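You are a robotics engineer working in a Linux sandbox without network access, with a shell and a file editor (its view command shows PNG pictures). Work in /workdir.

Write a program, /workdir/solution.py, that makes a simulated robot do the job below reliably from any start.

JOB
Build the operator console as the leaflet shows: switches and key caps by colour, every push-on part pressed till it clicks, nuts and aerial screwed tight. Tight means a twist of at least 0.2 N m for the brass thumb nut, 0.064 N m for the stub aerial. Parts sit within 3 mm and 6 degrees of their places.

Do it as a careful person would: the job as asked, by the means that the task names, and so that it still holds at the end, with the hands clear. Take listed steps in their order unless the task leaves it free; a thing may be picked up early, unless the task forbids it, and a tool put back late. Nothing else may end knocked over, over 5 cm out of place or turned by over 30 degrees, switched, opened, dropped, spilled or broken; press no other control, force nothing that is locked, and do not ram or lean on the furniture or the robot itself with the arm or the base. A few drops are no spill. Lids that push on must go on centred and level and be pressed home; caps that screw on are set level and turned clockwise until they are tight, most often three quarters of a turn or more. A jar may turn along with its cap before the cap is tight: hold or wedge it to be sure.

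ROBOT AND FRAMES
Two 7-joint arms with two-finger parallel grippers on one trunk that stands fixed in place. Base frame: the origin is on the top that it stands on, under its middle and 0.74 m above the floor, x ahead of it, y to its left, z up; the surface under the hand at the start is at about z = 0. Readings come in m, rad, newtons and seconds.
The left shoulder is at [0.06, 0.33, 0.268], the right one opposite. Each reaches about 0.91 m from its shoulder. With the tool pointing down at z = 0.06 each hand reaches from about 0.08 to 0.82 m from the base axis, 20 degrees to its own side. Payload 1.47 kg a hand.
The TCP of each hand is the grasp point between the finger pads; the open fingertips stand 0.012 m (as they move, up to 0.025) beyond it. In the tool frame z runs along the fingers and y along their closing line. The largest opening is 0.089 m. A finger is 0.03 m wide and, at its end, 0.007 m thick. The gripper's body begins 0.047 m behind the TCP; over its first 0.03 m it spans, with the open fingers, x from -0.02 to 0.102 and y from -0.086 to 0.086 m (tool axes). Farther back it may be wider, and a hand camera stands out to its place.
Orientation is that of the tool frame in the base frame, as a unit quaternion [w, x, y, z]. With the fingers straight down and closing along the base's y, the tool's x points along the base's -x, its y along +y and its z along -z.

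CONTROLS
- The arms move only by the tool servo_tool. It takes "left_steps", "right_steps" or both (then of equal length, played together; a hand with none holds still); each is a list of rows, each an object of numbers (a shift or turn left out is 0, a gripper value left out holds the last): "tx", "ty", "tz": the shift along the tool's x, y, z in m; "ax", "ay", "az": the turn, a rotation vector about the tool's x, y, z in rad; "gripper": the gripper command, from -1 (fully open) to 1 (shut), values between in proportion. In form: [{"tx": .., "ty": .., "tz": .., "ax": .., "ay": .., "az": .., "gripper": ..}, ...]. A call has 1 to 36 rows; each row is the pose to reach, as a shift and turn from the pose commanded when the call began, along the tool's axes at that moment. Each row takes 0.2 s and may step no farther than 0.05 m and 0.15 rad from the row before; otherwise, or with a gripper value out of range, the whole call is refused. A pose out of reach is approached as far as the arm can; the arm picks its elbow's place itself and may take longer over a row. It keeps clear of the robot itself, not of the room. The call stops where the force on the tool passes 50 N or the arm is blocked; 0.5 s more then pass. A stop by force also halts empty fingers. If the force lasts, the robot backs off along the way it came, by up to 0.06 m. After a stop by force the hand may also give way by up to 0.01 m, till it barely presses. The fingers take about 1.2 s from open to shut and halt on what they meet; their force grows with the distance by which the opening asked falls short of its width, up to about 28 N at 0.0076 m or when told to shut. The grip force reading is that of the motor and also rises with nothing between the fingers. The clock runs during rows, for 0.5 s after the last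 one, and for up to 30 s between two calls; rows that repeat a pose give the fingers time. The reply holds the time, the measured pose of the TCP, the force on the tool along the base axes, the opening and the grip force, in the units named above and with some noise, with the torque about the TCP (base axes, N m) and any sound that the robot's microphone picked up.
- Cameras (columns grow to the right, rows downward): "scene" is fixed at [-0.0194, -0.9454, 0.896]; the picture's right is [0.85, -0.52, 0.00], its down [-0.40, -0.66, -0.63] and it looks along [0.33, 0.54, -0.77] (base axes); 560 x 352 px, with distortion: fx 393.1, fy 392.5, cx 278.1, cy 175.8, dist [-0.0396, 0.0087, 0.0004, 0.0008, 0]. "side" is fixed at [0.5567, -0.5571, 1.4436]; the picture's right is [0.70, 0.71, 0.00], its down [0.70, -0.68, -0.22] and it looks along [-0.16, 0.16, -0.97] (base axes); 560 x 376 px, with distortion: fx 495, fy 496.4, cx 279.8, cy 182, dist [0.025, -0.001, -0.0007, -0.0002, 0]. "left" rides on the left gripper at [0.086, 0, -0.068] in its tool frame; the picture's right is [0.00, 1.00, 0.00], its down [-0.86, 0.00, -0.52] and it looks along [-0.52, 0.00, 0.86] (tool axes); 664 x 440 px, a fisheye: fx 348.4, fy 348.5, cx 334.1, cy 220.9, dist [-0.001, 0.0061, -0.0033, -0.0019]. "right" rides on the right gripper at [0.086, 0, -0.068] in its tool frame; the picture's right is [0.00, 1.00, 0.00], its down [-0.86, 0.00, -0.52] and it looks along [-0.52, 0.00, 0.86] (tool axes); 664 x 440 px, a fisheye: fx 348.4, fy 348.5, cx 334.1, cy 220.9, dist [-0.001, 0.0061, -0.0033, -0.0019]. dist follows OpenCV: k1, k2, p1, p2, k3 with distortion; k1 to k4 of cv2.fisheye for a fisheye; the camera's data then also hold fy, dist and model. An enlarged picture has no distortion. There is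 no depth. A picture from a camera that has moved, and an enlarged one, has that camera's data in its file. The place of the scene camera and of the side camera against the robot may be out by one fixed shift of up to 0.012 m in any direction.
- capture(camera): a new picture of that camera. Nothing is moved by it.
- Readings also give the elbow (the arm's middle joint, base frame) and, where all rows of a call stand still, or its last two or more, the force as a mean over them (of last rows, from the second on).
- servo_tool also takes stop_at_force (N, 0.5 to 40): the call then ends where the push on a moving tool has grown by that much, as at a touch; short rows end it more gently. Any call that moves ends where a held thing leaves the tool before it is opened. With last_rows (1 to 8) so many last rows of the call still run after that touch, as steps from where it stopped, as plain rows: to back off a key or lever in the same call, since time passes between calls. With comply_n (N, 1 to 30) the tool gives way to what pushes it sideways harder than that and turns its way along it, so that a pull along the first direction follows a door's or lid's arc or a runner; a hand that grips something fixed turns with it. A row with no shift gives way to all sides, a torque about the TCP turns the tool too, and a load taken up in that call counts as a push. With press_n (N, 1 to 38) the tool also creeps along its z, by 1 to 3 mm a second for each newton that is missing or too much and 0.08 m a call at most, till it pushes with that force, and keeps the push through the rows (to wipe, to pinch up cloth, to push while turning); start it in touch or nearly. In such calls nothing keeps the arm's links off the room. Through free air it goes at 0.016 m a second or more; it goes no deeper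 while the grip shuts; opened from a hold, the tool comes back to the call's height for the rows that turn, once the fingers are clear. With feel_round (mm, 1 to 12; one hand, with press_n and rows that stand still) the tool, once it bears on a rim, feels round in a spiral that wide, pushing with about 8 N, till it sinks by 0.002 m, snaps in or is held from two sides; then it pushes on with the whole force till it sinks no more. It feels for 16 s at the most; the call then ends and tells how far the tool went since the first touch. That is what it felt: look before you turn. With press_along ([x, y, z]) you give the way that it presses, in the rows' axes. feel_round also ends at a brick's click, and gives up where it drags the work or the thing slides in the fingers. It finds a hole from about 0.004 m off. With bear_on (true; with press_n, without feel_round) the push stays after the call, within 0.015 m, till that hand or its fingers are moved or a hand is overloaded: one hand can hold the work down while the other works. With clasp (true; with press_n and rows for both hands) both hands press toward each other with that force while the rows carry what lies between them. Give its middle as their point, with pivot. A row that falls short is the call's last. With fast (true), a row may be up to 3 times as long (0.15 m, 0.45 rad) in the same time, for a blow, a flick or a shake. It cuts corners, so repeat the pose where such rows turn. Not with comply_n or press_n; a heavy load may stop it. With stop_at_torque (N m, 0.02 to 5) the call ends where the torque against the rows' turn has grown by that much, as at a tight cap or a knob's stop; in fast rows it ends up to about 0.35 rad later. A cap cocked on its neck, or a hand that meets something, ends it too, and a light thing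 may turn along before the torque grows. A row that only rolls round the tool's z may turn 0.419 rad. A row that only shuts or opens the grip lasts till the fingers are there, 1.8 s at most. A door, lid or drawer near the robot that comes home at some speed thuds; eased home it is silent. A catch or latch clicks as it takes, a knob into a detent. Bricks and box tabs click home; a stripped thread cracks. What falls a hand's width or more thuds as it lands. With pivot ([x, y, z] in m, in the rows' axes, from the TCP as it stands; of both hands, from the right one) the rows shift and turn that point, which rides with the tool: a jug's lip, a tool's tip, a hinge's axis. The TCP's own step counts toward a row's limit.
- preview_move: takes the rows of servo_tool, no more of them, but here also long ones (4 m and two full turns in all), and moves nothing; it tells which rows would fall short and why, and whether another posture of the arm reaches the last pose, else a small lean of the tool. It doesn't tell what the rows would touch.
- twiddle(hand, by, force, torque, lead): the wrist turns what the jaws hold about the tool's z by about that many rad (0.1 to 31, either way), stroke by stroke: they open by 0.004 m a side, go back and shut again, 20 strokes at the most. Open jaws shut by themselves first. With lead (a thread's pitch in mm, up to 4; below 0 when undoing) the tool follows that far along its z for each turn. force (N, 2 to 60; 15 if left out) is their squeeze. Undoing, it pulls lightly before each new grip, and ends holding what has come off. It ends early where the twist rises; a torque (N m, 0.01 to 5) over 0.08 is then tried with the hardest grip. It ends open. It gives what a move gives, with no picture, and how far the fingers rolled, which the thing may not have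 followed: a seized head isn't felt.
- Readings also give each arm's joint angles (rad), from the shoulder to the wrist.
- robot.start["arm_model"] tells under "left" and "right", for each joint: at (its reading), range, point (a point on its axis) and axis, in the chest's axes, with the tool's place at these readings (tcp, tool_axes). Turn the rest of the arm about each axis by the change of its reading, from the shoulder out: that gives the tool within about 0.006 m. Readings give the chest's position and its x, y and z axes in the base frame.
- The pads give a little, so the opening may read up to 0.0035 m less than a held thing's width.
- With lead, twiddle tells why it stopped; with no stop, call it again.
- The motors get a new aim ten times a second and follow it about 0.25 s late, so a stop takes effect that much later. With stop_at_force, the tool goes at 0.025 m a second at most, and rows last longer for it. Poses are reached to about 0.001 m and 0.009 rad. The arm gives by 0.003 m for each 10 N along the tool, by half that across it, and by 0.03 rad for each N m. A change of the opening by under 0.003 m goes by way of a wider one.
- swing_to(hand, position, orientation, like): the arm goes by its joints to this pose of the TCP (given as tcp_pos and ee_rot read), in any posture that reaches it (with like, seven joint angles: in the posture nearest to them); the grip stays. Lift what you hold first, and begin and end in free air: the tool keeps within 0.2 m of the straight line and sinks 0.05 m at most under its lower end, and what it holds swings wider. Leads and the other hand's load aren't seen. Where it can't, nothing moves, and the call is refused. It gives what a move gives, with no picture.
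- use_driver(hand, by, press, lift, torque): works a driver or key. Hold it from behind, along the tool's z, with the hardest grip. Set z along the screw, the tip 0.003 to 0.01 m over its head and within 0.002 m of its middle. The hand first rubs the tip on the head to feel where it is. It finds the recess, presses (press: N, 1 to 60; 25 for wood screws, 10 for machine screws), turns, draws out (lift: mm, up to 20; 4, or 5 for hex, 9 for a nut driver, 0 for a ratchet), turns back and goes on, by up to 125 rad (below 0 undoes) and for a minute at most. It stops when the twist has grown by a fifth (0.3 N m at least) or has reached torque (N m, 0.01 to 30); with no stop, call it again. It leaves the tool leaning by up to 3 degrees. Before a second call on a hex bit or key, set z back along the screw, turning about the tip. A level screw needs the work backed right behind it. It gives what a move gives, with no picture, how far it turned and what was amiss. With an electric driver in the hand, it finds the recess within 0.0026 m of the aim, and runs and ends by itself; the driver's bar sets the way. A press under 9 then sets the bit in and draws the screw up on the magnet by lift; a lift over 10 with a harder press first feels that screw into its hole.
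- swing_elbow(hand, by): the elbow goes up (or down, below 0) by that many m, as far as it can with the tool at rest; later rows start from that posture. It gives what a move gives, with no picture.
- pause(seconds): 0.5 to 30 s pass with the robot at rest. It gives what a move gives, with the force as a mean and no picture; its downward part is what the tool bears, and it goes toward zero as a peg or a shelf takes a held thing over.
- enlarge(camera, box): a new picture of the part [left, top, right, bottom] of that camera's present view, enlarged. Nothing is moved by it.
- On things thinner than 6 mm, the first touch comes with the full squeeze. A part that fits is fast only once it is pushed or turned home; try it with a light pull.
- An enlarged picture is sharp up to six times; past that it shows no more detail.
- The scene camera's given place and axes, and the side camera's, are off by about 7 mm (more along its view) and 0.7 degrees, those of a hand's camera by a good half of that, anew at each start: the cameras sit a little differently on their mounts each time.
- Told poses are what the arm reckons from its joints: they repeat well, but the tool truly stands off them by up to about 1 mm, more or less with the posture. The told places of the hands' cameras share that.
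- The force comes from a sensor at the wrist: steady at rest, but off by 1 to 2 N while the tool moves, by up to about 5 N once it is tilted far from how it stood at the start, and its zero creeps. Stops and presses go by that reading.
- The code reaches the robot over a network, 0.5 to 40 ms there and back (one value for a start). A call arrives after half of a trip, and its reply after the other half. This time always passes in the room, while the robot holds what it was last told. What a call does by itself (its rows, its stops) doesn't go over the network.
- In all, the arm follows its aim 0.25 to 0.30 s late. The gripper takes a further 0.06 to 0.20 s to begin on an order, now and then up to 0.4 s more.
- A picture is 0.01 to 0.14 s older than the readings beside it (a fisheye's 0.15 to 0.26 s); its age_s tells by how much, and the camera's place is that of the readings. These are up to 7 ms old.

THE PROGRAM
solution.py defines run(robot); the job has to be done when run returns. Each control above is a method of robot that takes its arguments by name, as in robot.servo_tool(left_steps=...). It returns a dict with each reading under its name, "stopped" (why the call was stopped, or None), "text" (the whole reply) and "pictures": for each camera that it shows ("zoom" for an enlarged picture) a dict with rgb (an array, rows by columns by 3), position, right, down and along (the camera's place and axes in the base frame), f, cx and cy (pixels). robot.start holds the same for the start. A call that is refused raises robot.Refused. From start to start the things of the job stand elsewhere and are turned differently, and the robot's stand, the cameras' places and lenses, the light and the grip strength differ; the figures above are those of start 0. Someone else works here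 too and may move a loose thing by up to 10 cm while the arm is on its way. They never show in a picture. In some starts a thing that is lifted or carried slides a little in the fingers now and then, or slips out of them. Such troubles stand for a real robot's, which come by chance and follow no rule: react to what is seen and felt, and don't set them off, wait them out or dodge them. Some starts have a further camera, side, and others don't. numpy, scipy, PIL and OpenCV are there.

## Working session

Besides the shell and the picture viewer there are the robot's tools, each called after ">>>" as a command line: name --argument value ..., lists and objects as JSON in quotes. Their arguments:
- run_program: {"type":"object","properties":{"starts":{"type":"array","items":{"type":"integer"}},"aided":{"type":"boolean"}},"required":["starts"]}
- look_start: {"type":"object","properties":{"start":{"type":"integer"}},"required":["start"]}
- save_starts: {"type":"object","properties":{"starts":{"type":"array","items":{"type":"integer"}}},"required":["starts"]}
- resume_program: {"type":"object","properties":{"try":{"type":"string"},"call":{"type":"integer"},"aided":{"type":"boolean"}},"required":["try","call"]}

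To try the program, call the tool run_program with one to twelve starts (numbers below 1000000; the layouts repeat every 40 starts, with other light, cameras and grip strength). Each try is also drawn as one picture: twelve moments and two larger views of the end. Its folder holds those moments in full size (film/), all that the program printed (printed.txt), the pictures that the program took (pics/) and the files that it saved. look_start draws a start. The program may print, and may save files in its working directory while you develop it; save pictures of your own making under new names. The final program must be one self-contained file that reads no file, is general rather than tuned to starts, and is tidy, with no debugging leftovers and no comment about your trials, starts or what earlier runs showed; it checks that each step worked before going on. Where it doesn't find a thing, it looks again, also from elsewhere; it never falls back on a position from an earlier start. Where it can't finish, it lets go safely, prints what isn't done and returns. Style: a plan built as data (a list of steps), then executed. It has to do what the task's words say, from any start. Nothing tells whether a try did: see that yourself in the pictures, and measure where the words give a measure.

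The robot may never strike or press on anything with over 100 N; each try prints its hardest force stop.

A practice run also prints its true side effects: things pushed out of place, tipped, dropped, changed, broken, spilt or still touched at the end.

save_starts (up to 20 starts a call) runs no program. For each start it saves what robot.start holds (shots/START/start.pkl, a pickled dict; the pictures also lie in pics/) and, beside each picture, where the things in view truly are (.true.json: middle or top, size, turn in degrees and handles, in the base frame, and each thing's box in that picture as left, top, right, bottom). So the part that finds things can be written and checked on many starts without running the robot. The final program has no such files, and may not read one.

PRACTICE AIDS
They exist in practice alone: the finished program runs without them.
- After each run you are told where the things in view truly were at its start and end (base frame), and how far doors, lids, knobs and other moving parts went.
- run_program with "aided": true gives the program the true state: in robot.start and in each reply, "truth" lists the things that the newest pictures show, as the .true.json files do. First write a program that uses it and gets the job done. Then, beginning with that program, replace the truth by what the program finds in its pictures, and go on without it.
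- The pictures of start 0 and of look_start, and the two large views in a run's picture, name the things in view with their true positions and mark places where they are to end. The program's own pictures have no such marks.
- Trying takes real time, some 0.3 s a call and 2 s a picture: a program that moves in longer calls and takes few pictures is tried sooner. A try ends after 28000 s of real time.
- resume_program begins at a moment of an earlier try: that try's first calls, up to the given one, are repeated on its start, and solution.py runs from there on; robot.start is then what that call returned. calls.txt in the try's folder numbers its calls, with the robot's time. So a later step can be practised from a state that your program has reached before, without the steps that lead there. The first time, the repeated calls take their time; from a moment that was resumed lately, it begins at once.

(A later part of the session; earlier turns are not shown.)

>>> run_program --starts '[19,20,21,22,23,24,25,27,28,29,30,31]'

```text
start 19: the program ran to its end; ended at 1416 s after 831 calls; force stops 0; side effects: none; picture: runs/018_start19/film.png
truly, at the start (base frame, m): battery pack middle [0.58, 0.026, 0.01], turned 174.0 degrees; circuit board middle [0.211, -0.481, 0.009], turned -27.0 degrees; face plate middle [0.257, 0.019, 0.009], turned 2.0 degrees; rumble motor middle [0.36, 0.177, 0.011], turned 39.0 degrees; brass thumb nut middle [0.415, 0.155, 0.008], turned 9.0 degrees; rumble motor middle [0.521, 0.098, 0.011], turned -34.0 degrees; brass thumb nut middle [0.433, -0.034, 0.008], turned -115.0 degrees; joystick module middle [0.475, -0.301, 0.018], turned -93.0 degrees; joystick grip middle [0.658, -0.547, 0.019], turned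 -122.0 degrees; encoder module middle [0.346, -0.527, 0.017], turned 5.0 degrees; speed knob middle [0.388, -0.613, 0.008], turned -140.0 degrees; green key switch middle [0.494, -0.389, 0.016], turned -158.0 degrees; green key cap middle [0.462, -0.432, 0.007], turned 113.0 degrees; yellow key switch middle [0.344, -0.436, 0.016], turned -70.0 degrees; yellow key cap middle [0.518, -0.618, 0.007], turned -77.0 degrees; blue key switch middle [0.401, -0.554, 0.016], turned -74.0 degrees
truly, at the end (base frame, m): battery pack middle [0.382, -0.214, 0.018], turned 91.0 degrees; circuit board middle [0.309, -0.214, 0.019], turned -90.0 degrees; face plate middle [0.335, -0.215, 0.04], turned -90.0 degrees; rumble motor middle [0.382, -0.283, 0.019], turned -28.0 degrees; brass thumb nut middle [0.364, -0.103, 0.042], turned -60.0 degrees; rumble motor middle [0.381, -0.147, 0.019], turned -27.0 degrees; brass thumb nut middle [0.365, -0.327, 0.042], turned -156.0 degrees; joystick module middle [0.313, -0.142, 0.031], turned -90.0 degrees; joystick grip middle [0.313, -0.142, 0.057], turned -46.0 degrees; encoder module middle [0.333, -0.282, 0.03], turned 0.0 degrees; speed knob middle [0.333, -0.282, 0.045], turned -71.0 degrees; green key switch middle [0.291, -0.188, 0.029], turned -89.0 degrees; green key cap middle [0.291, -0.188, 0.044], turned -135.0 degrees; yellow key switch middle [0.291, -0.218, 0.029], turned -90.0 degrees; yellow key cap middle [0.291, -0.218, 0.044], turned 81.0 degrees; blue key switch middle [0.291, -0.248, 0.029], turned -89.0 degrees
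aerial: the aerial has slid in the fingers
The console is built.

start 20: the program ran to its end; ended at 1936 s after 1192 calls; force stops 0; side effects: none; picture: runs/018_start20/film.png
truly, at the start (base frame, m): battery pack middle [0.477, 0.223, 0.01], turned -1.0 degrees; circuit board middle [0.202, -0.23, 0.009], turned -2.0 degrees; face plate middle [0.277, 0.308, 0.009], turned -115.0 degrees; rumble motor middle [0.605, 0.351, 0.011], turned -175.0 degrees; brass thumb nut middle [0.455, 0.402, 0.008], turned -59.0 degrees; rumble motor middle [0.152, -0.011, 0.011], turned -107.0 degrees; brass thumb nut middle [0.546, 0.206, 0.008], turned 41.0 degrees; joystick module middle [0.593, 0.284, 0.018], turned -57.0 degrees; joystick grip middle [0.536, -0.344, 0.019], turned 84.0 degrees; encoder module middle [0.134, -0.065, 0.017], turned -70.0 degrees; speed knob middle [0.21, -0.458, 0.008], turned 4.0 degrees; green key switch middle [0.382, -0.306, 0.016], turned 138.0 degrees; green key cap middle [0.332, -0.272, 0.007], turned -99.0 degrees; yellow key switch middle [0.353, -0.177, 0.016], turned -101.0 degrees; yellow key cap middle [0.467, -0.488, 0.007], turned -155.0 degrees; blue key switch middle [0.431, -0.432, 0.016], turned -1.0 degrees
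truly, at the end (base frame, m): battery pack middle [0.382, -0.015, 0.018], turned -90.0 degrees; circuit board middle [0.309, -0.014, 0.019], turned -90.0 degrees; face plate middle [0.334, -0.015, 0.04], turned -90.0 degrees; rumble motor middle [0.382, -0.083, 0.019], turned 65.0 degrees; brass thumb nut middle [0.365, -0.127, 0.042], turned -160.0 degrees; rumble motor middle [0.381, 0.053, 0.019], turned -47.0 degrees; brass thumb nut middle [0.364, 0.097, 0.042], turned -11.0 degrees; joystick module middle [0.313, 0.058, 0.031], turned -180.0 degrees; joystick grip middle [0.313, 0.058, 0.057], turned 134.0 degrees; encoder module middle [0.333, -0.082, 0.03], turned 179.0 degrees; speed knob middle [0.333, -0.082, 0.045], turned 65.0 degrees; green key switch middle [0.291, 0.012, 0.029], turned 180.0 degrees; green key cap middle [0.291, 0.012, 0.044], turned -9.0 degrees; yellow key switch middle [0.291, -0.018, 0.029], turned -90.0 degrees; yellow key cap middle [0.291, -0.018, 0.044], turned -42.0 degrees; blue key switch middle [0.291, -0.048, 0.029], turned 90.0 degrees
battery: the fingers did not close on the battery
battery: the battery is no longer where it was
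yellow switch: the yellow switch has slid in the fingers
plate: the plate is no longer where it was
aerial: the aerial is no longer where it was
aerial: the aerial is no longer where it was
aerial: no good hold on the aerial was found
aerial: no good hold on the aerial was found
aerial: no good hold on the aerial was found
aerial: no good hold on the aerial was found
aerial: no good hold on the aerial was found
aerial: no good hold on the aerial was found
aerial: no good hold on the aerial was found
aerial: no good hold on the aerial was found
Stopped: the aerial could not be fitted. Not fitted: aerial.

start 21: the program ran to its end; ended at 1482 s after 908 calls; force stops 0; side effects: none; picture: runs/018_start21/film.png
truly, at the start (base frame, m): battery pack middle [0.393, -0.012, 0.01], turned -117.0 degrees; circuit board middle [0.2, -0.525, 0.009], turned -34.0 degrees; face plate middle [0.193, 0.123, 0.009], turned -172.0 degrees; rumble motor middle [0.471, -0.091, 0.011], turned 179.0 degrees; brass thumb nut middle [0.624, 0.118, 0.008], turned -161.0 degrees; rumble motor middle [0.517, -0.328, 0.011], turned -79.0 degrees; brass thumb nut middle [0.48, -0.028, 0.008], turned 14.0 degrees; joystick module middle [0.253, -0.011, 0.018], turned 9.0 degrees; joystick grip middle [0.45, -0.605, 0.019], turned -139.0 degrees; encoder module middle [0.507, -0.426, 0.017], turned -179.0 degrees; speed knob middle [0.343, -0.601, 0.008], turned -82.0 degrees; green key switch middle [0.416, -0.39, 0.016], turned -31.0 degrees; green key cap middle [0.504, -0.466, 0.007], turned -83.0 degrees; yellow key switch middle [0.323, -0.4, 0.016], turned -9.0 degrees; yellow key cap middle [0.484, -0.542, 0.007], turned 81.0 degrees; blue key switch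 middle [0.386, -0.691, 0.016], turned -61.0 degrees
truly, at the end (base frame, m): battery pack middle [0.382, -0.213, 0.018], turned -90.0 degrees; circuit board middle [0.309, -0.213, 0.019], turned -89.0 degrees; face plate middle [0.336, -0.213, 0.04], turned -90.0 degrees; rumble motor middle [0.382, -0.281, 0.019], turned 157.0 degrees; brass thumb nut middle [0.365, -0.101, 0.042], turned 142.0 degrees; rumble motor middle [0.382, -0.145, 0.019], turned -122.0 degrees; brass thumb nut middle [0.365, -0.325, 0.042], turned -51.0 degrees; joystick module middle [0.312, -0.141, 0.031], turned 0.0 degrees; joystick grip middle [0.312, -0.141, 0.057], turned -64.0 degrees; encoder module middle [0.334, -0.281, 0.03], turned -90.0 degrees; speed knob middle [0.334, -0.281, 0.045], turned -37.0 degrees; green key switch middle [0.291, -0.187, 0.029], turned 90.0 degrees; green key cap middle [0.291, -0.187, 0.044], turned 14.0 degrees; yellow key switch middle [0.291, -0.217, 0.029], turned 0.0 degrees; yellow key cap middle [0.291, -0.217, 0.044], turned -166.0 degrees; blue key switch middle [0.291, -0.247, 0.029], turned 0.0 degrees
motor: the motor has slid in the fingers
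motor: the motor did not go on
The console is built.

start 22: the program ran to its end; ended at 1709 s after 986 calls; force stops 0; side effects: none; picture: runs/018_start22/film.png
truly, at the start (base frame, m): battery pack middle [0.401, 0.248, 0.01], turned -11.0 degrees; circuit board middle [0.125, -0.526, 0.009], turned 68.0 degrees; face plate middle [0.196, 0.14, 0.009], turned 82.0 degrees; rumble motor middle [0.405, -0.019, 0.011], turned 136.0 degrees; brass thumb nut middle [0.472, -0.02, 0.008], turned -59.0 degrees; rumble motor middle [0.402, 0.167, 0.011], turned 75.0 degrees; brass thumb nut middle [0.48, -0.128, 0.008], turned 10.0 degrees; joystick module middle [0.546, 0.091, 0.018], turned 19.0 degrees; joystick grip middle [0.298, -0.608, 0.019], turned 162.0 degrees; encoder module middle [0.454, -0.393, 0.017], turned -166.0 degrees; speed knob middle [0.415, -0.636, 0.008], turned -74.0 degrees; green key switch middle [0.231, -0.51, 0.016], turned -109.0 degrees; green key cap middle [0.323, -0.418, 0.007], turned -102.0 degrees; yellow key switch middle [0.272, -0.408, 0.016], turned 151.0 degrees; yellow key cap middle [0.351, -0.527, 0.007], turned -49.0 degrees; blue key switch middle [0.274, -0.53, 0.016], turned -36.0 degrees
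truly, at the end (base frame, m): battery pack middle [0.381, -0.215, 0.018], turned -90.0 degrees; circuit board middle [0.308, -0.215, 0.019], turned -90.0 degrees; face plate middle [0.335, -0.215, 0.04], turned -90.0 degrees; rumble motor middle [0.382, -0.283, 0.019], turned 111.0 degrees; brass thumb nut middle [0.365, -0.327, 0.042], turned -29.0 degrees; rumble motor middle [0.381, -0.147, 0.019], turned 37.0 degrees; brass thumb nut middle [0.364, -0.103, 0.042], turned -27.0 degrees; joystick module middle [0.312, -0.143, 0.031], turned -1.0 degrees; joystick grip middle [0.312, -0.143, 0.057], turned -145.0 degrees; encoder module middle [0.332, -0.282, 0.03], turned -178.0 degrees; speed knob middle [0.332, -0.282, 0.045], turned -29.0 degrees; green key switch middle [0.29, -0.189, 0.029], turned -90.0 degrees; green key cap middle [0.29, -0.189, 0.044], turned -34.0 degrees; yellow key switch middle [0.29, -0.219, 0.029], turned -180.0 degrees; yellow key cap middle [0.29, -0.219, 0.044], turned 77.0 degrees; blue key switch middle [0.29, -0.249, 0.029], turned 1.0 degrees
motor: the fingers did not close on the motor
motor: the motor is no longer where it was
board: the board has slid in the fingers
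plate: the plate is no longer where it was
nut: the nut has slid in the fingers
The console is built.

start 23: the program ran to its end; ended at 1626 s after 943 calls; force stops 0; side effects: none; picture: runs/018_start23/film.png
truly, at the start (base frame, m): battery pack middle [0.6, 0.133, 0.01], turned -179.0 degrees; circuit board middle [0.202, -0.536, 0.009], turned 52.0 degrees; face plate middle [0.199, 0.107, 0.009], turned -109.0 degrees; rumble motor middle [0.471, -0.19, 0.011], turned 152.0 degrees; brass thumb nut middle [0.355, 0.025, 0.008], turned 147.0 degrees; rumble motor middle [0.523, 0.135, 0.011], turned 169.0 degrees; brass thumb nut middle [0.633, 0.048, 0.008], turned 173.0 degrees; joystick module middle [0.51, 0.046, 0.018], turned -35.0 degrees; joystick grip middle [0.587, -0.574, 0.019], turned 144.0 degrees; encoder module middle [0.472, -0.378, 0.017], turned -108.0 degrees; speed knob middle [0.613, -0.665, 0.008], turned -51.0 degrees; green key switch middle [0.356, -0.482, 0.016], turned -35.0 degrees; green key cap middle [0.455, -0.439, 0.007], turned -57.0 degrees; yellow key switch middle [0.488, -0.257, 0.016], turned 52.0 degrees; yellow key cap middle [0.495, -0.633, 0.007], turned -59.0 degrees; blue key switch middle [0.452, -0.651, 0.016], turned -168.0 degrees
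truly, at the end (base frame, m): battery pack middle [0.383, -0.215, 0.018], turned -90.0 degrees; circuit board middle [0.309, -0.214, 0.019], turned -90.0 degrees; face plate middle [0.336, -0.214, 0.04], turned -90.0 degrees; rumble motor middle [0.383, -0.147, 0.019], turned -170.0 degrees; brass thumb nut middle [0.365, -0.327, 0.042], turned 60.0 degrees; rumble motor middle [0.382, -0.283, 0.019], turned 131.0 degrees; brass thumb nut middle [0.366, -0.103, 0.042], turned 114.0 degrees; joystick module middle [0.313, -0.142, 0.031], turned -90.0 degrees; joystick grip middle [0.313, -0.142, 0.057], turned -163.0 degrees; encoder module middle [0.334, -0.282, 0.03], turned 1.0 degrees; speed knob middle [0.334, -0.282, 0.045], turned -6.0 degrees; green key switch middle [0.291, -0.188, 0.029], turned 90.0 degrees; green key cap middle [0.291, -0.188, 0.044], turned 77.0 degrees; yellow key switch middle [0.291, -0.218, 0.029], turned 0.0 degrees; yellow key cap middle [0.291, -0.218, 0.044], turned 75.0 degrees; blue key switch middle [0.291, -0.248, 0.029], turned -179.0 degrees
motor: the fingers did not close on the motor
motor: the motor is no longer where it was
The console is built.

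start 24: the program ran to its end; ended at 1933 s after 1242 calls; force stops 0; side effects: none; picture: runs/018_start24/film.png
truly, at the start (base frame, m): battery pack middle [0.501, 0.183, 0.01], turned -31.0 degrees; circuit board middle [0.22, -0.593, 0.009], turned 26.0 degrees; face plate middle [0.192, 0.105, 0.009], turned 0.0 degrees; rumble motor middle [0.427, 0.068, 0.011], turned 152.0 degrees; brass thumb nut middle [0.544, 0.098, 0.008], turned 96.0 degrees; rumble motor middle [0.501, -0.066, 0.011], turned -34.0 degrees; brass thumb nut middle [0.48, 0.074, 0.008], turned -108.0 degrees; joystick module middle [0.162, -0.19, 0.018], turned 77.0 degrees; joystick grip middle [0.509, -0.58, 0.019], turned -64.0 degrees; encoder module middle [0.498, -0.325, 0.017], turned 108.0 degrees; speed knob middle [0.479, -0.656, 0.008], turned -64.0 degrees; green key switch middle [0.421, -0.434, 0.016], turned -177.0 degrees; green key cap middle [0.482, -0.438, 0.007], turned -101.0 degrees; yellow key switch middle [0.318, -0.412, 0.016], turned 137.0 degrees; yellow key cap middle [0.397, -0.585, 0.007], turned -119.0 degrees; blue key switch middle [0.352, -0.623, 0.016], turned 162.0 degrees
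truly, at the end (base frame, m): battery pack middle [0.382, -0.215, 0.018], turned -90.0 degrees; circuit board middle [0.308, -0.214, 0.019], turned -90.0 degrees; face plate middle [0.334, -0.214, 0.04], turned -90.0 degrees; rumble motor middle [0.382, -0.147, 0.019], turned 144.0 degrees; brass thumb nut middle [0.365, -0.103, 0.042], turned 18.0 degrees; rumble motor middle [0.382, -0.283, 0.019], turned -57.0 degrees; brass thumb nut middle [0.365, -0.327, 0.042], turned 168.0 degrees; joystick module middle [0.312, -0.142, 0.031], turned 0.0 degrees; joystick grip middle [0.312, -0.142, 0.057], turned 43.0 degrees; encoder module middle [0.332, -0.282, 0.03], turned 91.0 degrees; speed knob middle [0.332, -0.282, 0.045], turned -42.0 degrees; green key switch middle [0.29, -0.188, 0.029], turned -180.0 degrees; green key cap middle [0.29, -0.188, 0.044], turned -12.0 degrees; yellow key switch middle [0.29, -0.218, 0.029], turned 90.0 degrees; yellow key cap middle [0.29, -0.218, 0.044], turned 2.0 degrees; blue key switch middle [0.29, -0.248, 0.029], turned -90.0 degrees
board: the board has slid in the fingers
board: the board is no longer where it was
blue switch: the blue switch is no longer where it was
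yellow switch: the yellow switch did not go on
yellow switch: the yellow switch is no longer where it was
plate: the plate has slid in the fingers
yellow cap: the yellow cap is no longer where it was
The console is built.

start 25: the program ran to its end; ended at 1621 s after 998 calls; force stops 0; side effects: none; picture: runs/018_start25/film.png
truly, at the start (base frame, m): battery pack middle [0.4, 0.226, 0.01], turned 132.0 degrees; circuit board middle [0.207, -0.412, 0.009], turned -72.0 degrees; face plate middle [0.212, 0.292, 0.009], turned -86.0 degrees; rumble motor middle [0.452, 0.31, 0.011], turned -123.0 degrees; brass thumb nut middle [0.397, 0.365, 0.008], turned -91.0 degrees; rumble motor middle [0.519, 0.269, 0.011], turned -61.0 degrees; brass thumb nut middle [0.471, 0.238, 0.008], turned 100.0 degrees; joystick module middle [0.505, 0.356, 0.018], turned 47.0 degrees; joystick grip middle [0.504, -0.355, 0.019], turned -175.0 degrees; encoder module middle [0.316, -0.291, 0.017], turned -68.0 degrees; speed knob middle [0.556, -0.373, 0.008], turned 79.0 degrees; green key switch middle [0.306, -0.378, 0.016], turned -168.0 degrees; green key cap middle [0.366, -0.318, 0.007], turned -127.0 degrees; yellow key switch middle [0.398, -0.192, 0.016], turned 61.0 degrees; yellow key cap middle [0.461, -0.401, 0.007], turned 104.0 degrees; blue key switch middle [0.351, -0.423, 0.016], turned -175.0 degrees
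truly, at the end (base frame, m): battery pack middle [0.382, -0.015, 0.018], turned 90.0 degrees; circuit board middle [0.309, -0.014, 0.019], turned -90.0 degrees; face plate middle [0.335, -0.014, 0.04], turned -90.0 degrees; rumble motor middle [0.382, 0.053, 0.019], turned -152.0 degrees; brass thumb nut middle [0.365, 0.097, 0.042], turned -141.0 degrees; rumble motor middle [0.382, -0.083, 0.019], turned -98.0 degrees; brass thumb nut middle [0.365, -0.127, 0.042], turned 32.0 degrees; joystick module middle [0.312, 0.058, 0.031], turned 0.0 degrees; joystick grip middle [0.312, 0.058, 0.057], turned -115.0 degrees; encoder module middle [0.333, -0.082, 0.03], turned -90.0 degrees; speed knob middle [0.333, -0.082, 0.045], turned 108.0 degrees; green key switch middle [0.291, 0.012, 0.029], turned -89.0 degrees; green key cap middle [0.291, 0.012, 0.044], turned -14.0 degrees; yellow key switch middle [0.291, -0.018, 0.029], turned 90.0 degrees; yellow key cap middle [0.291, -0.018, 0.044], turned -166.0 degrees; blue key switch middle [0.291, -0.048, 0.029], turned -90.0 degrees
board: the fingers did not close on the board
board: the board is no longer where it was
joystick: the joystick is no longer where it was
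plate: the right hand was stopped on its way
The console is built.

start 27: the program ran to its end; ended at 2403 s after 2689 calls; force stops 0; side effects: none; picture: runs/018_start27/film.png
truly, at the start (base frame, m): battery pack middle [0.425, 0.304, 0.01], turned 176.0 degrees; circuit board middle [0.181, -0.332, 0.009], turned -88.0 degrees; face plate middle [0.238, 0.239, 0.009], turned -101.0 degrees; rumble motor middle [0.43, 0.1, 0.011], turned -151.0 degrees; brass thumb nut middle [0.56, 0.27, 0.008], turned 116.0 degrees; rumble motor middle [0.142, 0.026, 0.011], turned -60.0 degrees; brass thumb nut middle [0.446, 0.238, 0.008], turned -152.0 degrees; joystick module middle [0.501, 0.264, 0.018], turned -162.0 degrees; joystick grip middle [0.272, -0.441, 0.019], turned -113.0 degrees; encoder module middle [0.592, -0.275, 0.017], turned -140.0 degrees; speed knob middle [0.466, -0.51, 0.008], turned 25.0 degrees; green key switch middle [0.258, -0.24, 0.016], turned 126.0 degrees; green key cap middle [0.314, -0.299, 0.007], turned -62.0 degrees; yellow key switch middle [0.393, -0.242, 0.016], turned -121.0 degrees; yellow key cap middle [0.544, -0.363, 0.007], turned -102.0 degrees; blue key switch middle [0.395, -0.414, 0.016], turned -95.0 degrees
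truly, at the end (base frame, m): battery pack middle [0.383, -0.065, 0.018], turned 90.0 degrees; circuit board middle [0.181, -0.332, 0.009], turned -88.0 degrees; face plate middle [0.238, 0.239, 0.009], turned -101.0 degrees; rumble motor middle [0.382, 0.003, 0.019], turned -90.0 degrees; brass thumb nut middle [0.56, 0.27, 0.008], turned 116.0 degrees; rumble motor middle [0.382, -0.133, 0.019], turned -84.0 degrees; brass thumb nut middle [0.446, 0.238, 0.008], turned -152.0 degrees; joystick module middle [0.501, 0.264, 0.018], turned -162.0 degrees; joystick grip middle [0.272, -0.441, 0.019], turned -113.0 degrees; encoder module middle [0.592, -0.275, 0.017], turned -140.0 degrees; speed knob middle [0.466, -0.51, 0.008], turned 25.0 degrees; green key switch middle [0.258, -0.24, 0.016], turned 126.0 degrees; green key cap middle [0.314, -0.299, 0.007], turned -62.0 degrees; yellow key switch middle [0.393, -0.242, 0.016], turned -121.0 degrees; yellow key cap middle [0.544, -0.363, 0.007], turned -102.0 degrees; blue key switch middle [0.395, -0.414, 0.016], turned -95.0 degrees
motor: the motor is no longer where it was
board: no good hold on the board was found
board: no good hold on the board was found
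board: no good hold on the board was found
board: no good hold on the board was found
board: no good hold on the board was found
board: no good hold on the board was found
board: no good hold on the board was found
board: no good hold on the board was found
board: no good hold on the board was found
board: no good hold on the board was found
Stopped: the board could not be fitted. Not fitted: board, encoder, joystick, red switch, blue switch, yellow switch, green switch, plate, nut, nut, red cap, blue cap, yellow cap, green cap, knob, grip, aerial.

start 28: the program ran to its end; ended at 904 s after 633 calls; force stops 0; side effects: none; picture: runs/018_start28/film.png
truly, at the start (base frame, m): battery pack middle [0.425, 0.201, 0.01], turned 168.0 degrees; circuit board middle [0.178, -0.551, 0.009], turned -72.0 degrees; face plate middle [0.231, 0.123, 0.009], turned -98.0 degrees; rumble motor middle [0.497, -0.207, 0.011], turned -69.0 degrees; brass thumb nut middle [0.61, 0.123, 0.008], turned 140.0 degrees; rumble motor middle [0.405, 0.071, 0.011], turned -13.0 degrees; brass thumb nut middle [0.479, 0.11, 0.008], turned -107.0 degrees; joystick module middle [0.469, 0.028, 0.018], turned 43.0 degrees; joystick grip middle [0.337, -0.586, 0.019], turned -114.0 degrees; encoder module middle [0.484, -0.663, 0.017], turned 57.0 degrees; speed knob middle [0.437, -0.677, 0.008], turned -25.0 degrees; green key switch middle [0.365, -0.376, 0.016], turned -109.0 degrees; green key cap middle [0.503, -0.35, 0.007], turned -80.0 degrees; yellow key switch middle [0.321, -0.427, 0.016], turned -101.0 degrees; yellow key cap middle [0.503, -0.471, 0.007], turned -12.0 degrees; blue key switch middle [0.447, -0.554, 0.016], turned -156.0 degrees
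truly, at the end (base frame, m): battery pack middle [0.383, -0.215, 0.018], turned 91.0 degrees; circuit board middle [0.308, -0.222, 0.025], turned -91.0 degrees; face plate middle [0.231, 0.123, 0.009], turned -98.0 degrees; rumble motor middle [0.382, -0.148, 0.019], turned 7.0 degrees; brass thumb nut middle [0.61, 0.123, 0.008], turned 140.0 degrees; rumble motor middle [0.382, -0.284, 0.019], turned -58.0 degrees; brass thumb nut middle [0.479, 0.11, 0.008], turned -107.0 degrees; joystick module middle [0.316, -0.15, 0.036], turned -2.0 degrees; joystick grip middle [0.337, -0.586, 0.019], turned -114.0 degrees; encoder module middle [0.332, -0.291, 0.032], turned 179.0 degrees; speed knob middle [0.437, -0.677, 0.008], turned -25.0 degrees; green key switch middle [0.365, -0.376, 0.016], turned -109.0 degrees; green key cap middle [0.503, -0.35, 0.007], turned -80.0 degrees; yellow key switch middle [0.321, -0.427, 0.016], turned -101.0 degrees; yellow key cap middle [0.503, -0.471, 0.007], turned -12.0 degrees; blue key switch middle [0.292, -0.256, 0.038], turned -92.0 degrees
board: the fingers did not close on the board
board: the board is no longer where it was
blue switch: the blue switch is no longer where it was
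blue switch: the fingers met something beside the lying blue switch
blue switch: the blue switch is no longer where it was
blue switch: the blue switch is no longer where it was
blue switch: the blue switch is no longer where it was
blue switch: the blue switch is no longer where it was
blue switch: the blue switch is no longer where it was
blue switch: the blue switch is no longer where it was
blue switch: the blue switch is no longer where it was
blue switch: the blue switch is no longer where it was
Stopped: the blue switch could not be fitted. Not fitted: blue switch, yellow switch, green switch, plate, nut, nut, red cap, blue cap, yellow cap, green cap, knob, grip, aerial.

start 29: the program ran to its end; ended at 1438 s after 792 calls; force stops 0; side effects: none; picture: runs/018_start29/film.png
truly, at the start (base frame, m): battery pack middle [0.496, 0.41, 0.01], turned -56.0 degrees; circuit board middle [0.212, -0.283, 0.009], turned -60.0 degrees; face plate middle [0.271, 0.32, 0.009], turned 90.0 degrees; rumble motor middle [0.39, 0.313, 0.011], turned -87.0 degrees; brass thumb nut middle [0.506, 0.259, 0.008], turned -162.0 degrees; rumble motor middle [0.49, 0.205, 0.011], turned 158.0 degrees; brass thumb nut middle [0.406, 0.2, 0.008], turned -106.0 degrees; joystick module middle [0.489, 0.154, 0.018], turned 37.0 degrees; joystick grip middle [0.523, -0.354, 0.019], turned 154.0 degrees; encoder module middle [0.503, -0.231, 0.017], turned 131.0 degrees; speed knob middle [0.541, -0.279, 0.008], turned -86.0 degrees; green key switch middle [0.342, -0.301, 0.016], turned -130.0 degrees; green key cap middle [0.395, -0.312, 0.007], turned -82.0 degrees; yellow key switch middle [0.493, -0.131, 0.016], turned -58.0 degrees; yellow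 key cap middle [0.453, -0.263, 0.007], turned -68.0 degrees; blue key switch middle [0.315, -0.45, 0.016], turned 138.0 degrees
truly, at the end (base frame, m): battery pack middle [0.383, -0.015, 0.018], turned -90.0 degrees; circuit board middle [0.309, -0.015, 0.019], turned -90.0 degrees; face plate middle [0.335, -0.015, 0.04], turned -90.0 degrees; rumble motor middle [0.382, -0.083, 0.019], turned -95.0 degrees; brass thumb nut middle [0.365, -0.127, 0.042], turned 118.0 degrees; rumble motor middle [0.383, 0.053, 0.019], turned -165.0 degrees; brass thumb nut middle [0.366, 0.097, 0.042], turned -135.0 degrees; joystick module middle [0.314, 0.057, 0.031], turned 90.0 degrees; joystick grip middle [0.314, 0.057, 0.057], turned -123.0 degrees; encoder module middle [0.333, -0.083, 0.03], turned 179.0 degrees; speed knob middle [0.333, -0.083, 0.045], turned -55.0 degrees; green key switch middle [0.291, 0.011, 0.029], turned 0.0 degrees; green key cap middle [0.291, 0.011, 0.044], turned 31.0 degrees; yellow key switch middle [0.291, -0.019, 0.029], turned 0.0 degrees; yellow key cap middle [0.291, -0.019, 0.044], turned -1.0 degrees; blue key switch middle [0.291, -0.049, 0.029], turned -90.0 degrees
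The console is built.

start 30: the program ran to its end; ended at 1365 s after 2126 calls; force stops 0; side effects: none; picture: runs/018_start30/film.png
truly, at the start (base frame, m): battery pack middle [0.487, 0.088, 0.01], turned 110.0 degrees; circuit board middle [0.157, -0.515, 0.009], turned -175.0 degrees; face plate middle [0.23, 0.02, 0.009], turned 142.0 degrees; rumble motor middle [0.532, -0.085, 0.011], turned -46.0 degrees; brass thumb nut middle [0.57, 0.018, 0.008], turned 54.0 degrees; rumble motor middle [0.188, -0.288, 0.011], turned -98.0 degrees; brass thumb nut middle [0.612, -0.081, 0.008], turned 136.0 degrees; joystick module middle [0.485, -0.272, 0.018], turned 64.0 degrees; joystick grip middle [0.343, -0.799, 0.019], turned -62.0 degrees; encoder module middle [0.222, -0.758, 0.017], turned 144.0 degrees; speed knob middle [0.492, -0.7, 0.008], turned -131.0 degrees; green key switch middle [0.384, -0.595, 0.016], turned -127.0 degrees; green key cap middle [0.344, -0.546, 0.007], turned -95.0 degrees; yellow key switch middle [0.383, -0.5, 0.016], turned -10.0 degrees; yellow key cap middle [0.4, -0.657, 0.007], turned -163.0 degrees; blue key switch middle [0.282, -0.647, 0.016], turned -85.0 degrees
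truly, at the end (base frame, m): battery pack middle [0.487, 0.088, 0.01], turned 110.0 degrees; circuit board middle [0.157, -0.515, 0.009], turned -175.0 degrees; face plate middle [0.23, 0.02, 0.009], turned 142.0 degrees; rumble motor middle [0.381, -0.247, 0.019], turned -45.0 degrees; brass thumb nut middle [0.57, 0.018, 0.008], turned 54.0 degrees; rumble motor middle [0.188, -0.288, 0.011], turned -98.0 degrees; brass thumb nut middle [0.612, -0.081, 0.008], turned 136.0 degrees; joystick module middle [0.485, -0.272, 0.018], turned 64.0 degrees; joystick grip middle [0.343, -0.799, 0.019], turned -62.0 degrees; encoder module middle [0.222, -0.758, 0.017], turned 144.0 degrees; speed knob middle [0.492, -0.7, 0.008], turned -131.0 degrees; green key switch middle [0.384, -0.595, 0.016], turned -127.0 degrees; green key cap middle [0.344, -0.546, 0.007], turned -95.0 degrees; yellow key switch middle [0.383, -0.5, 0.016], turned -10.0 degrees; yellow key cap middle [0.4, -0.657, 0.007], turned -163.0 degrees; blue key switch middle [0.282, -0.647, 0.016], turned -85.0 degrees
motor: no good hold on the motor was found
motor: no good hold on the motor was found
motor: no good hold on the motor was found
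motor: no good hold on the motor was found
motor: no good hold on the motor was found
motor: no good hold on the motor was found
motor: no good hold on the motor was found
motor: no good hold on the motor was found
motor: no good hold on the motor was found
motor: no good hold on the motor was found
Stopped: the motor could not be fitted. Not fitted: motor, battery, board, encoder, joystick, red switch, blue switch, yellow switch, green switch, plate, nut, nut, red cap, blue cap, yellow cap, green cap, knob, grip, aerial.

start 31: the program ran to its end; ended at 1457 s after 819 calls; force stops 0; side effects: none; picture: runs/018_start31/film.png
truly, at the start (base frame, m): battery pack middle [0.503, 0.354, 0.01], turned 37.0 degrees; circuit board middle [0.254, -0.386, 0.009], turned 91.0 degrees; face plate middle [0.231, 0.325, 0.009], turned 89.0 degrees; rumble motor middle [0.553, 0.286, 0.011], turned 157.0 degrees; brass thumb nut middle [0.568, 0.359, 0.008], turned -136.0 degrees; rumble motor middle [0.467, 0.074, 0.011], turned -166.0 degrees; brass thumb nut middle [0.498, 0.223, 0.008], turned -48.0 degrees; joystick module middle [0.39, 0.177, 0.018], turned 63.0 degrees; joystick grip middle [0.512, -0.287, 0.019], turned 31.0 degrees; encoder module middle [0.464, -0.416, 0.017], turned 141.0 degrees; speed knob middle [0.604, -0.425, 0.008], turned 10.0 degrees; green key switch middle [0.414, -0.243, 0.016], turned 108.0 degrees; green key cap middle [0.415, -0.206, 0.007], turned -97.0 degrees; yellow key switch middle [0.369, -0.191, 0.016], turned 68.0 degrees; yellow key cap middle [0.362, -0.33, 0.007], turned -3.0 degrees; blue key switch middle [0.34, -0.369, 0.016], turned 79.0 degrees
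truly, at the end (base frame, m): battery pack middle [0.383, -0.014, 0.018], turned 90.0 degrees; circuit board middle [0.309, -0.014, 0.019], turned -90.0 degrees; face plate middle [0.335, -0.013, 0.04], turned -90.0 degrees; rumble motor middle [0.382, -0.082, 0.019], turned 105.0 degrees; brass thumb nut middle [0.366, -0.126, 0.042], turned 144.0 degrees; rumble motor middle [0.382, 0.054, 0.019], turned -150.0 degrees; brass thumb nut middle [0.364, 0.098, 0.042], turned -32.0 degrees; joystick module middle [0.313, 0.058, 0.031], turned 90.0 degrees; joystick grip middle [0.313, 0.058, 0.057], turned 46.0 degrees; encoder module middle [0.334, -0.082, 0.03], turned -180.0 degrees; speed knob middle [0.334, -0.082, 0.045], turned 17.0 degrees; green key switch middle [0.291, 0.012, 0.029], turned -89.0 degrees; green key cap middle [0.291, 0.012, 0.044], turned -28.0 degrees; yellow key switch middle [0.291, -0.018, 0.029], turned 180.0 degrees; yellow key cap middle [0.291, -0.018, 0.044], turned 109.0 degrees; blue key switch middle [0.292, -0.048, 0.029], turned -90.0 degrees
plate: the right hand was stopped on its way
The console is built.
```

```bash
cd /workdir; grep -n "" runs/018_start30/log.txt | sed -n 1,400p | grep -v "] deck\|] guide\|] over" | cut -c1-260 | awk 'NR<=60'
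```

```text
1:[14/18] elbow right [-1.6, 0.3] [-1.4, 0.1] [0.2, -0.1, -0.1] 
2:[28/49] elbow right [-0.7, -0.5] [-0.6, -0.4] [0.5, -0.3, -0.4] 
3:[37/68] elbow right [-0.6, -0.4] [-0.6, -0.2] [0.1, 0.4, -0.2] 
4:[43/76] elbow left [-1.6, 0.3] [-1.4, 0.1] [0.2, 0.2, 0.0] 
5:[83/151] elbow left [-0.5, 0.7] [-0.4, 0.2] [0.2, 0.4, -0.2] 
6:[84/155] mount left [0.5, 0.7, 0.1]mm [3, 4, 1]mrad shell(0.336,-0.315,-90;0.40) [0.336, -0.315, -0.0]
7:[90/164] elbow left [-1.3, -0.7] [-0.6, -0.3] [0.5, -0.5, 0.1] 
8:[95/170] elbow right [-0.7, 0.9] [-0.5, 0.5] [0.2, 0.0, 0.1] 
9:[100/177] elbow right [-0.9, 0.5] [-0.8, 0.1] [0.3, -0.1, 0.2] 
10:[110/187] elbow right [-1.3, -0.9] [-0.7, -0.4] [-0.2, -0.3, 0.2] 
11:[111/192] mount right [0.3, 2.4, -3.3]mm [-2, 2, 3]mrad shell(0.334,-0.315,-90;0.40) [0.334, -0.315, 0.0]
12:[124/219] observe [0.617, -0.694] v17
13:[129/224] observe [0.63, -0.094] v18
14:[129/354] survey ball(0.654,0.033,-0;0.32) board(0.156,-0.515,-175;0.78) plate(0.229,0.020,142;0.81) leaflet(0.624,-0.394,-91;0.68) motor(0.187,-0.289,0;0.56) red switch(0.321,-0.498,1;0.79) green cap(0.344,-0.546,0;0.89) yellow cap(0.400,-0.657,0;0.89) blu
15:[129/354] ===== motor call 106
16:[162/384] measured motor(0.531,-0.086,0;0.41) moved [-0.2, -0.1] v19
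17:[171/395] held 0.76 [0.074, 0.443, 0.0] free 0.80 [-1.7, 0.4, 1.3]mm [-3, 21, 0]mrad v20
18:[172/398] picked right w 0.0196 gf 23.00 [0.53, -0.09, 0.1, 3.14, -0.0] q [0.7, 0.4, -0.2, 2.0, 0.1, 0.8, 0.4]
19:[176/408] held 0.80 [-0.06, -0.015, -0.0] free 0.80 [-0.1, -0.1, 0.3]mm [-5, -8, 0]mrad v21
22:[176/408] held 0.83 [0.036, 0.051, 0.0] free 0.82 [-0.1, -0.0, 0.3]mm [-3, -8, 0]mrad v21
24:[182/416] touch 5.10 [0.8, -0.2] F [0, 0, 0]
25:[184/419] press 5.10 [1.1, -0.1] F [-3, 0, 6]
26:[188/426] felt -0.80 [-2.2, 0.1] F [1, 0, 0] ['the right tool went since the first touch: [-0.0033, 0.0001, -0.006]', 'heard: snap', 'stopped in row 6 (right hand): it sank and bears again, or is held from two sides; the commanded pose is now the measured o
29:[193/438] after 0.96 [0.0, -0.0, 0.1]mm [0, 0, 0]mrad v22
30:[193/438] ===== motor call 135
31:[201/448] elbow right [-0.8, -0.6] [-0.6, -0.3] [0.5, 0.3, -0.4] 
32:[201/450] preview left hand would fall short: row 7, 8 (row 7: the arm would meet the other arm; short by 0.11 m and 0.332 rad; no clear posture reaches the last pose from here; it does with the tool turned by [-0.192,
33:[201/451] preview left hand would fall short: row 7, 8 (row 7: the arm would meet the other arm; short by 0.107 m and 0.297 rad; no clear posture reaches the last pose from here; it does with the tool turned by [-0.192
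34:[201/453] preview left hand would fall short: row 7, 8 (row 7: the arm would meet the other arm; short by 0.105 m and 0.262 rad; no clear posture reaches the last pose from here; it does with the tool turned by [-0.192
35:[201/453] no way left [0.187, -0.289, 0.105, 1.571, 0.0]
36:[202/455] preview left hand would fall short: row 7, 8 (row 7: the arm would meet the other arm; short by 0.114 m and 0.297 rad; no clear posture reaches the last pose from here; it does with the tool turned by [-0.489
37:[202/457] preview left hand would fall short: row 7, 8 (row 7: the arm would meet the other arm; short by 0.111 m and 0.314 rad; no clear posture reaches the last pose from here; it does with the tool turned by [-0.489
38:[202/458] preview left hand would fall short: row 7, 8 (row 7: the arm would meet the other arm; short by 0.117 m and 0.209 rad; no clear posture reaches the last pose from here; it does with the tool turned by [-0.489
39:[202/458] no way left [0.187, -0.289, 0.105, 1.963, 0.0]
40:[203/462] preview left hand would fall short: row 7, 8, 9 (row 7: the arm would meet the other arm; short by 0.012 m and 0.035 rad; no clear posture reaches the last pose from here; it does with the tool turned by [-0.
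41:[203/463] preview left hand would fall short: row 8, 9 (row 8: the arm would meet the other arm; short by 0.079 m and 0.227 rad; no clear posture reaches the last pose from here; it does with the tool turned by [-0.244
42:[203/464] preview left hand would fall short: row 8, 9, 10 (row 8: the arm would meet the other arm; short by 0.036 m and 0.035 rad; no clear posture reaches the last pose from here; it does with the tool turned by [-0
43:[203/464] no way left [0.187, -0.289, 0.105, 1.178, 0.0]
44:[204/467] preview left hand would fall short: row 7, 8 (row 7: the arm would meet the other arm; short by 0.114 m and 0.244 rad; no clear posture reaches the last pose from here; it does with the tool turned by [-0.192
45:[204/469] preview left hand would fall short: row 8, 9 (row 8: the arm would meet the other arm; short by 0.105 m and 0.297 rad; no clear posture reaches the last pose from here; it does with the tool turned by [-0.192
46:[204/470] preview left hand would fall short: row 8, 9 (row 8: the arm would meet the other arm; short by 0.107 m and 0.314 rad; no clear posture reaches the last pose from here; it does with the tool turned by [-0.192
47:[204/470] no way left [0.187, -0.289, 0.105, 2.356, 0.0]
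48:[205/473] preview left hand would fall short: row 7, 8 (row 7: the arm would meet the other arm; short by 0.088 m and 0.175 rad; no clear posture reaches the last pose from here; it does with the tool turned by [-0.244
49:[205/475] preview left hand would fall short: row 7, 8 (row 7: the arm would meet the other arm; short by 0.093 m and 0.07 rad; no clear posture reaches the last pose from here; it does with the tool turned by [-0.244,
50:[205/476] preview left hand would fall short: row 7, 8 (row 7: the arm would meet the other arm; short by 0.098 m and 0.0 rad; no clear posture reaches the last pose from here; it does with the tool turned by [-0.244, 
51:[205/476] no way left [0.187, -0.289, 0.105, 2.749, 0.0]
52:[206/478] preview left hand would fall short: row 7, 8 (row 7: the arm would meet the other arm; short by 0.083 m and 0.0 rad; no clear posture reaches the last pose from here; it does with the tool turned by [-0.192, 
53:[206/479] preview left hand would fall short: row 7, 8 (row 7: the arm would meet the other arm; short by 0.099 m and 0.122 rad; no clear posture reaches the last pose from here; it does with the tool turned by [-0.192
54:[206/480] preview left hand would fall short: row 6, 7, 8 (row 6: the arm would meet the robot's body; short by 0.045 m and 0.07 rad; no clear posture reaches the last pose from here; it does with the tool turned by [-
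55:[206/480] no way left [0.187, -0.289, 0.105, 3.142, 0.0]
56:[206/480] picked NONE
57:[211/488] elbow right [-1.5, 1.0] [-0.9, 0.3] [0.0, 0.2, 0.0] 
58:[214/493] observe [0.187, -0.289] v23
59:[222/506] elbow right [-1.3, -0.7] [-0.6, -0.0] [0.4, -0.2, -0.1] 
60:[222/507] preview left hand would fall short: row 7, 8 (row 7: the arm would meet the other arm; short by 0.113 m and 0.244 rad; no clear posture reaches the last pose from here; it does with the tool turned by [-0.192
61:[222/509] preview left hand would fall short: row 8, 9 (row 8: the arm would meet the other arm; short by 0.112 m and 0.314 rad; no clear posture reaches the last pose from here; it does with the tool turned by [-0.192
62:[222/511] preview left hand would fall short: row 7, 8 (row 7: the arm would meet the other arm; short by 0.099 m and 0.244 rad; no clear posture reaches the last pose from here; it does with the tool turned by [-0.192
63:[222/511] no way left [0.188, -0.289, 0.105, 2.356, 0.0]
64:[223/515] preview left hand would fall short: row 7, 8 (row 7: the arm would meet the other arm; short by 0.11 m and 0.279 rad; no clear posture reaches the last pose from here; it does with the tool turned by [-0.489,
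65:[223/518] preview left hand would fall short: row 7, 8 (row 7: the arm would meet the other arm; short by 0.108 m and 0.349 rad; no clear posture reaches the last pose from here; it does with the tool turned by [-0.489
```

```bash
cd /workdir; awk '/===== board/{f=1} f' runs/018_start27/log.txt | cut -c1-260 | head -40; grep survey runs/018_start27/log.txt
```

```text
[352/676] ===== board call 263
[364/689] swung left
[373/702] deck 0.82 [-0.7, -0.2, 0.0]mm [0, 0, -1]mrad
[373/702] guide 0.81 [0.0, -0.0, 0.0]mm [0, 0, 0]mrad v38
[382/715] preview left hand would fall short: row 6, 7, 8 (row 6: the arm would meet the other arm; short by 0.004 m and 0.017 rad; no clear posture reaches the last pose from here; it does with the tool turned by [-0.
[382/717] preview left hand would fall short: row 7, 8, 9 (row 7: the arm would meet the other arm; short by 0.018 m and 0.052 rad; no clear posture reaches the last pose from here; it does with the tool turned by [-0.
[382/719] preview left hand would fall short: row 7, 8 (row 7: the arm would meet the other arm; short by 0.136 m and 0.471 rad; no clear posture reaches the last pose from here; it does with the tool turned by [-0.384
[382/719] no way left [0.201, -0.331, 0.155, 1.604, 0.0]
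[383/721] preview left hand would fall short: row 7, 8 (row 7: the arm would meet the other arm; short by 0.123 m and 0.349 rad; no clear posture reaches the last pose from here; it does with the tool turned by [-0.017
[383/723] preview left hand would fall short: row 7, 8 (row 7: the arm would meet the other arm; short by 0.118 m and 0.401 rad; no clear posture reaches the last pose from here; it does with the tool turned by [-0.017
[383/725] preview left hand would fall short: row 8, 9 (row 8: the arm would meet the other arm; short by 0.112 m and 0.279 rad; no clear posture reaches the last pose from here; it does with the tool turned by [-0.017
[383/725] no way left [0.201, -0.325, 0.157, 1.604, 0.25]
[383/725] picked NONE
[384/727] preview left hand would fall short: row 6, 7, 8 (row 6: the arm would meet the other arm; short by 0.004 m and 0.017 rad; no clear posture reaches the last pose from here; it does with the tool turned by [-0.
[384/728] preview left hand would fall short: row 7, 8 (row 7: the arm would meet the other arm; short by 0.142 m and 0.332 rad; no clear posture reaches the last pose from here; it does with the tool turned by [-0.384
[384/730] preview left hand would fall short: row 7, 8, 9 (row 7: the arm would meet the other arm; short by 0.005 m and 0.017 rad; no clear posture reaches the last pose from here; it does with the tool turned by [-0.
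[384/730] no way left [0.201, -0.331, 0.155, 1.604, 0.0]
[385/733] preview left hand would fall short: row 7, 8 (row 7: the arm would meet the other arm; short by 0.123 m and 0.349 rad; no clear posture reaches the last pose from here; it does with the tool turned by [-0.017
[385/734] preview left hand would fall short: row 7, 8 (row 7: the arm would meet the other arm; short by 0.122 m and 0.314 rad; no clear posture reaches the last pose from here; it does with the tool turned by [-0.017
[385/737] preview left hand would fall short: row 8, 9 (row 8: the arm would meet the other arm; short by 0.119 m and 0.244 rad; no clear posture reaches the last pose from here; it does with the tool turned by [-0.017
[385/737] no way left [0.201, -0.325, 0.157, 1.604, 0.25]
[386/740] preview left hand would fall short: row 7, 8 (row 7: the arm would meet the other arm; short by 0.089 m and 0.262 rad; no clear posture reaches the last pose from here; it does with the tool turned by [-0.192
[386/741] preview left hand would fall short: row 9, 10 (row 9: the arm would meet the other arm; short by 0.083 m and 0.122 rad; no clear posture reaches the last pose from here; it does with the tool turned by [-0.19
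[386/743] preview left hand would fall short: row 8, 9 (row 8: the arm would meet the other arm; short by 0.075 m and 0.175 rad; no clear posture reaches the last pose from here; it does with the tool turned by [-0.192
[386/743] no way left [0.2, -0.319, 0.158, 1.604, 0.5]
[386/743] picked NONE
[392/751] elbow right [-1.6, 1.0] [-1.3, 0.8] [0.1, 0.2, 0.1] 
[395/756] observe [0.182, -0.332] v39
[401/763] elbow right [-0.9, -0.7] [-0.6, -0.3] [0.6, 0.5, -0.2] 
[408/773] deck 0.82 [0.1, -0.0, 0.0]mm [0, 0, 0]mrad
[408/773] guide 0.82 [0.0, -0.0, 0.0]mm [0, 0, 0]mrad v40
[415/785] preview left hand would fall short: row 6, 7, 8 (row 6: the arm would meet the other arm; short by 0.016 m and 0.052 rad; no clear posture reaches the last pose from here; it does with the tool turned by [-0.
[415/786] preview left hand would fall short: row 6, 7, 8 (row 6: the arm would meet the other arm; short by 0.029 m and 0.087 rad; no clear posture reaches the last pose from here; it does with the tool turned by [-0.
[415/788] preview left hand would fall short: row 7, 8 (row 7: the arm would meet the other arm; short by 0.142 m and 0.314 rad; no clear posture reaches the last pose from here; it does with the tool turned by [-0.384
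[415/788] no way left [0.201, -0.331, 0.155, 1.604, 0.0]
[416/790] preview left hand would fall short: row 7, 8 (row 7: the arm would meet the other arm; short by 0.134 m and 0.384 rad; no clear posture reaches the last pose from here; it does with the tool turned by [0.0, 0
[416/792] preview left hand would fall short: row 7, 8, 9 (row 7: the arm would meet the other arm; short by 0.018 m and 0.052 rad; no clear posture reaches the last pose from here; it does with the tool turned by [0.0
[416/794] preview left hand would fall short: row 7, 8, 9 (row 7: the arm would meet the other arm; short by 0.01 m and 0.017 rad; no clear posture reaches the last pose from here; it does with the tool turned by [0.0,
[416/794] no way left [0.201, -0.325, 0.157, 1.604, 0.25]
[416/794] picked NONE
[142/338] survey ball(0.563,0.417,-0;0.31) board(0.182,-0.332,-88;0.80) plate(0.237,0.240,-101;0.63) leaflet(0.659,-0.008,-89;0.95) yellow switch(0.393,-0.241,59;0.88) blue cap(0.448,-0.240,-0;0.90) red cap(0.480,-0.364,0;0.94) yellow cap(0.544,-0.362,-0;0.90) aerial(0.652,-0.273,0;0.94) knob(0.466,-0.509,-0;0.89) green switch(0.258,-0.240,35;0.78) grip(0.272,-0.441,-0;0.91) green cap(0.314,-0.299,-0;0.90) red switch(0.327,-0.234,11;0.85) blue switch(0.396,-0.415,-1;0.77) aerial(-0.101,0.158,-0;0.35) motor(0.142,0.026,-0;0.61) motor(0.430,0.101,-0;0.65) nut(0.445,0.239,0;0.87) battery(0.236,-0.008,0;0.40) battery(0.424,0.303,87;0.83) nut(0.559,0.270,0;0.77) encoder(0.592,-0.275,39;0.52) joystick(0.500,0.263,18;0.69)
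```

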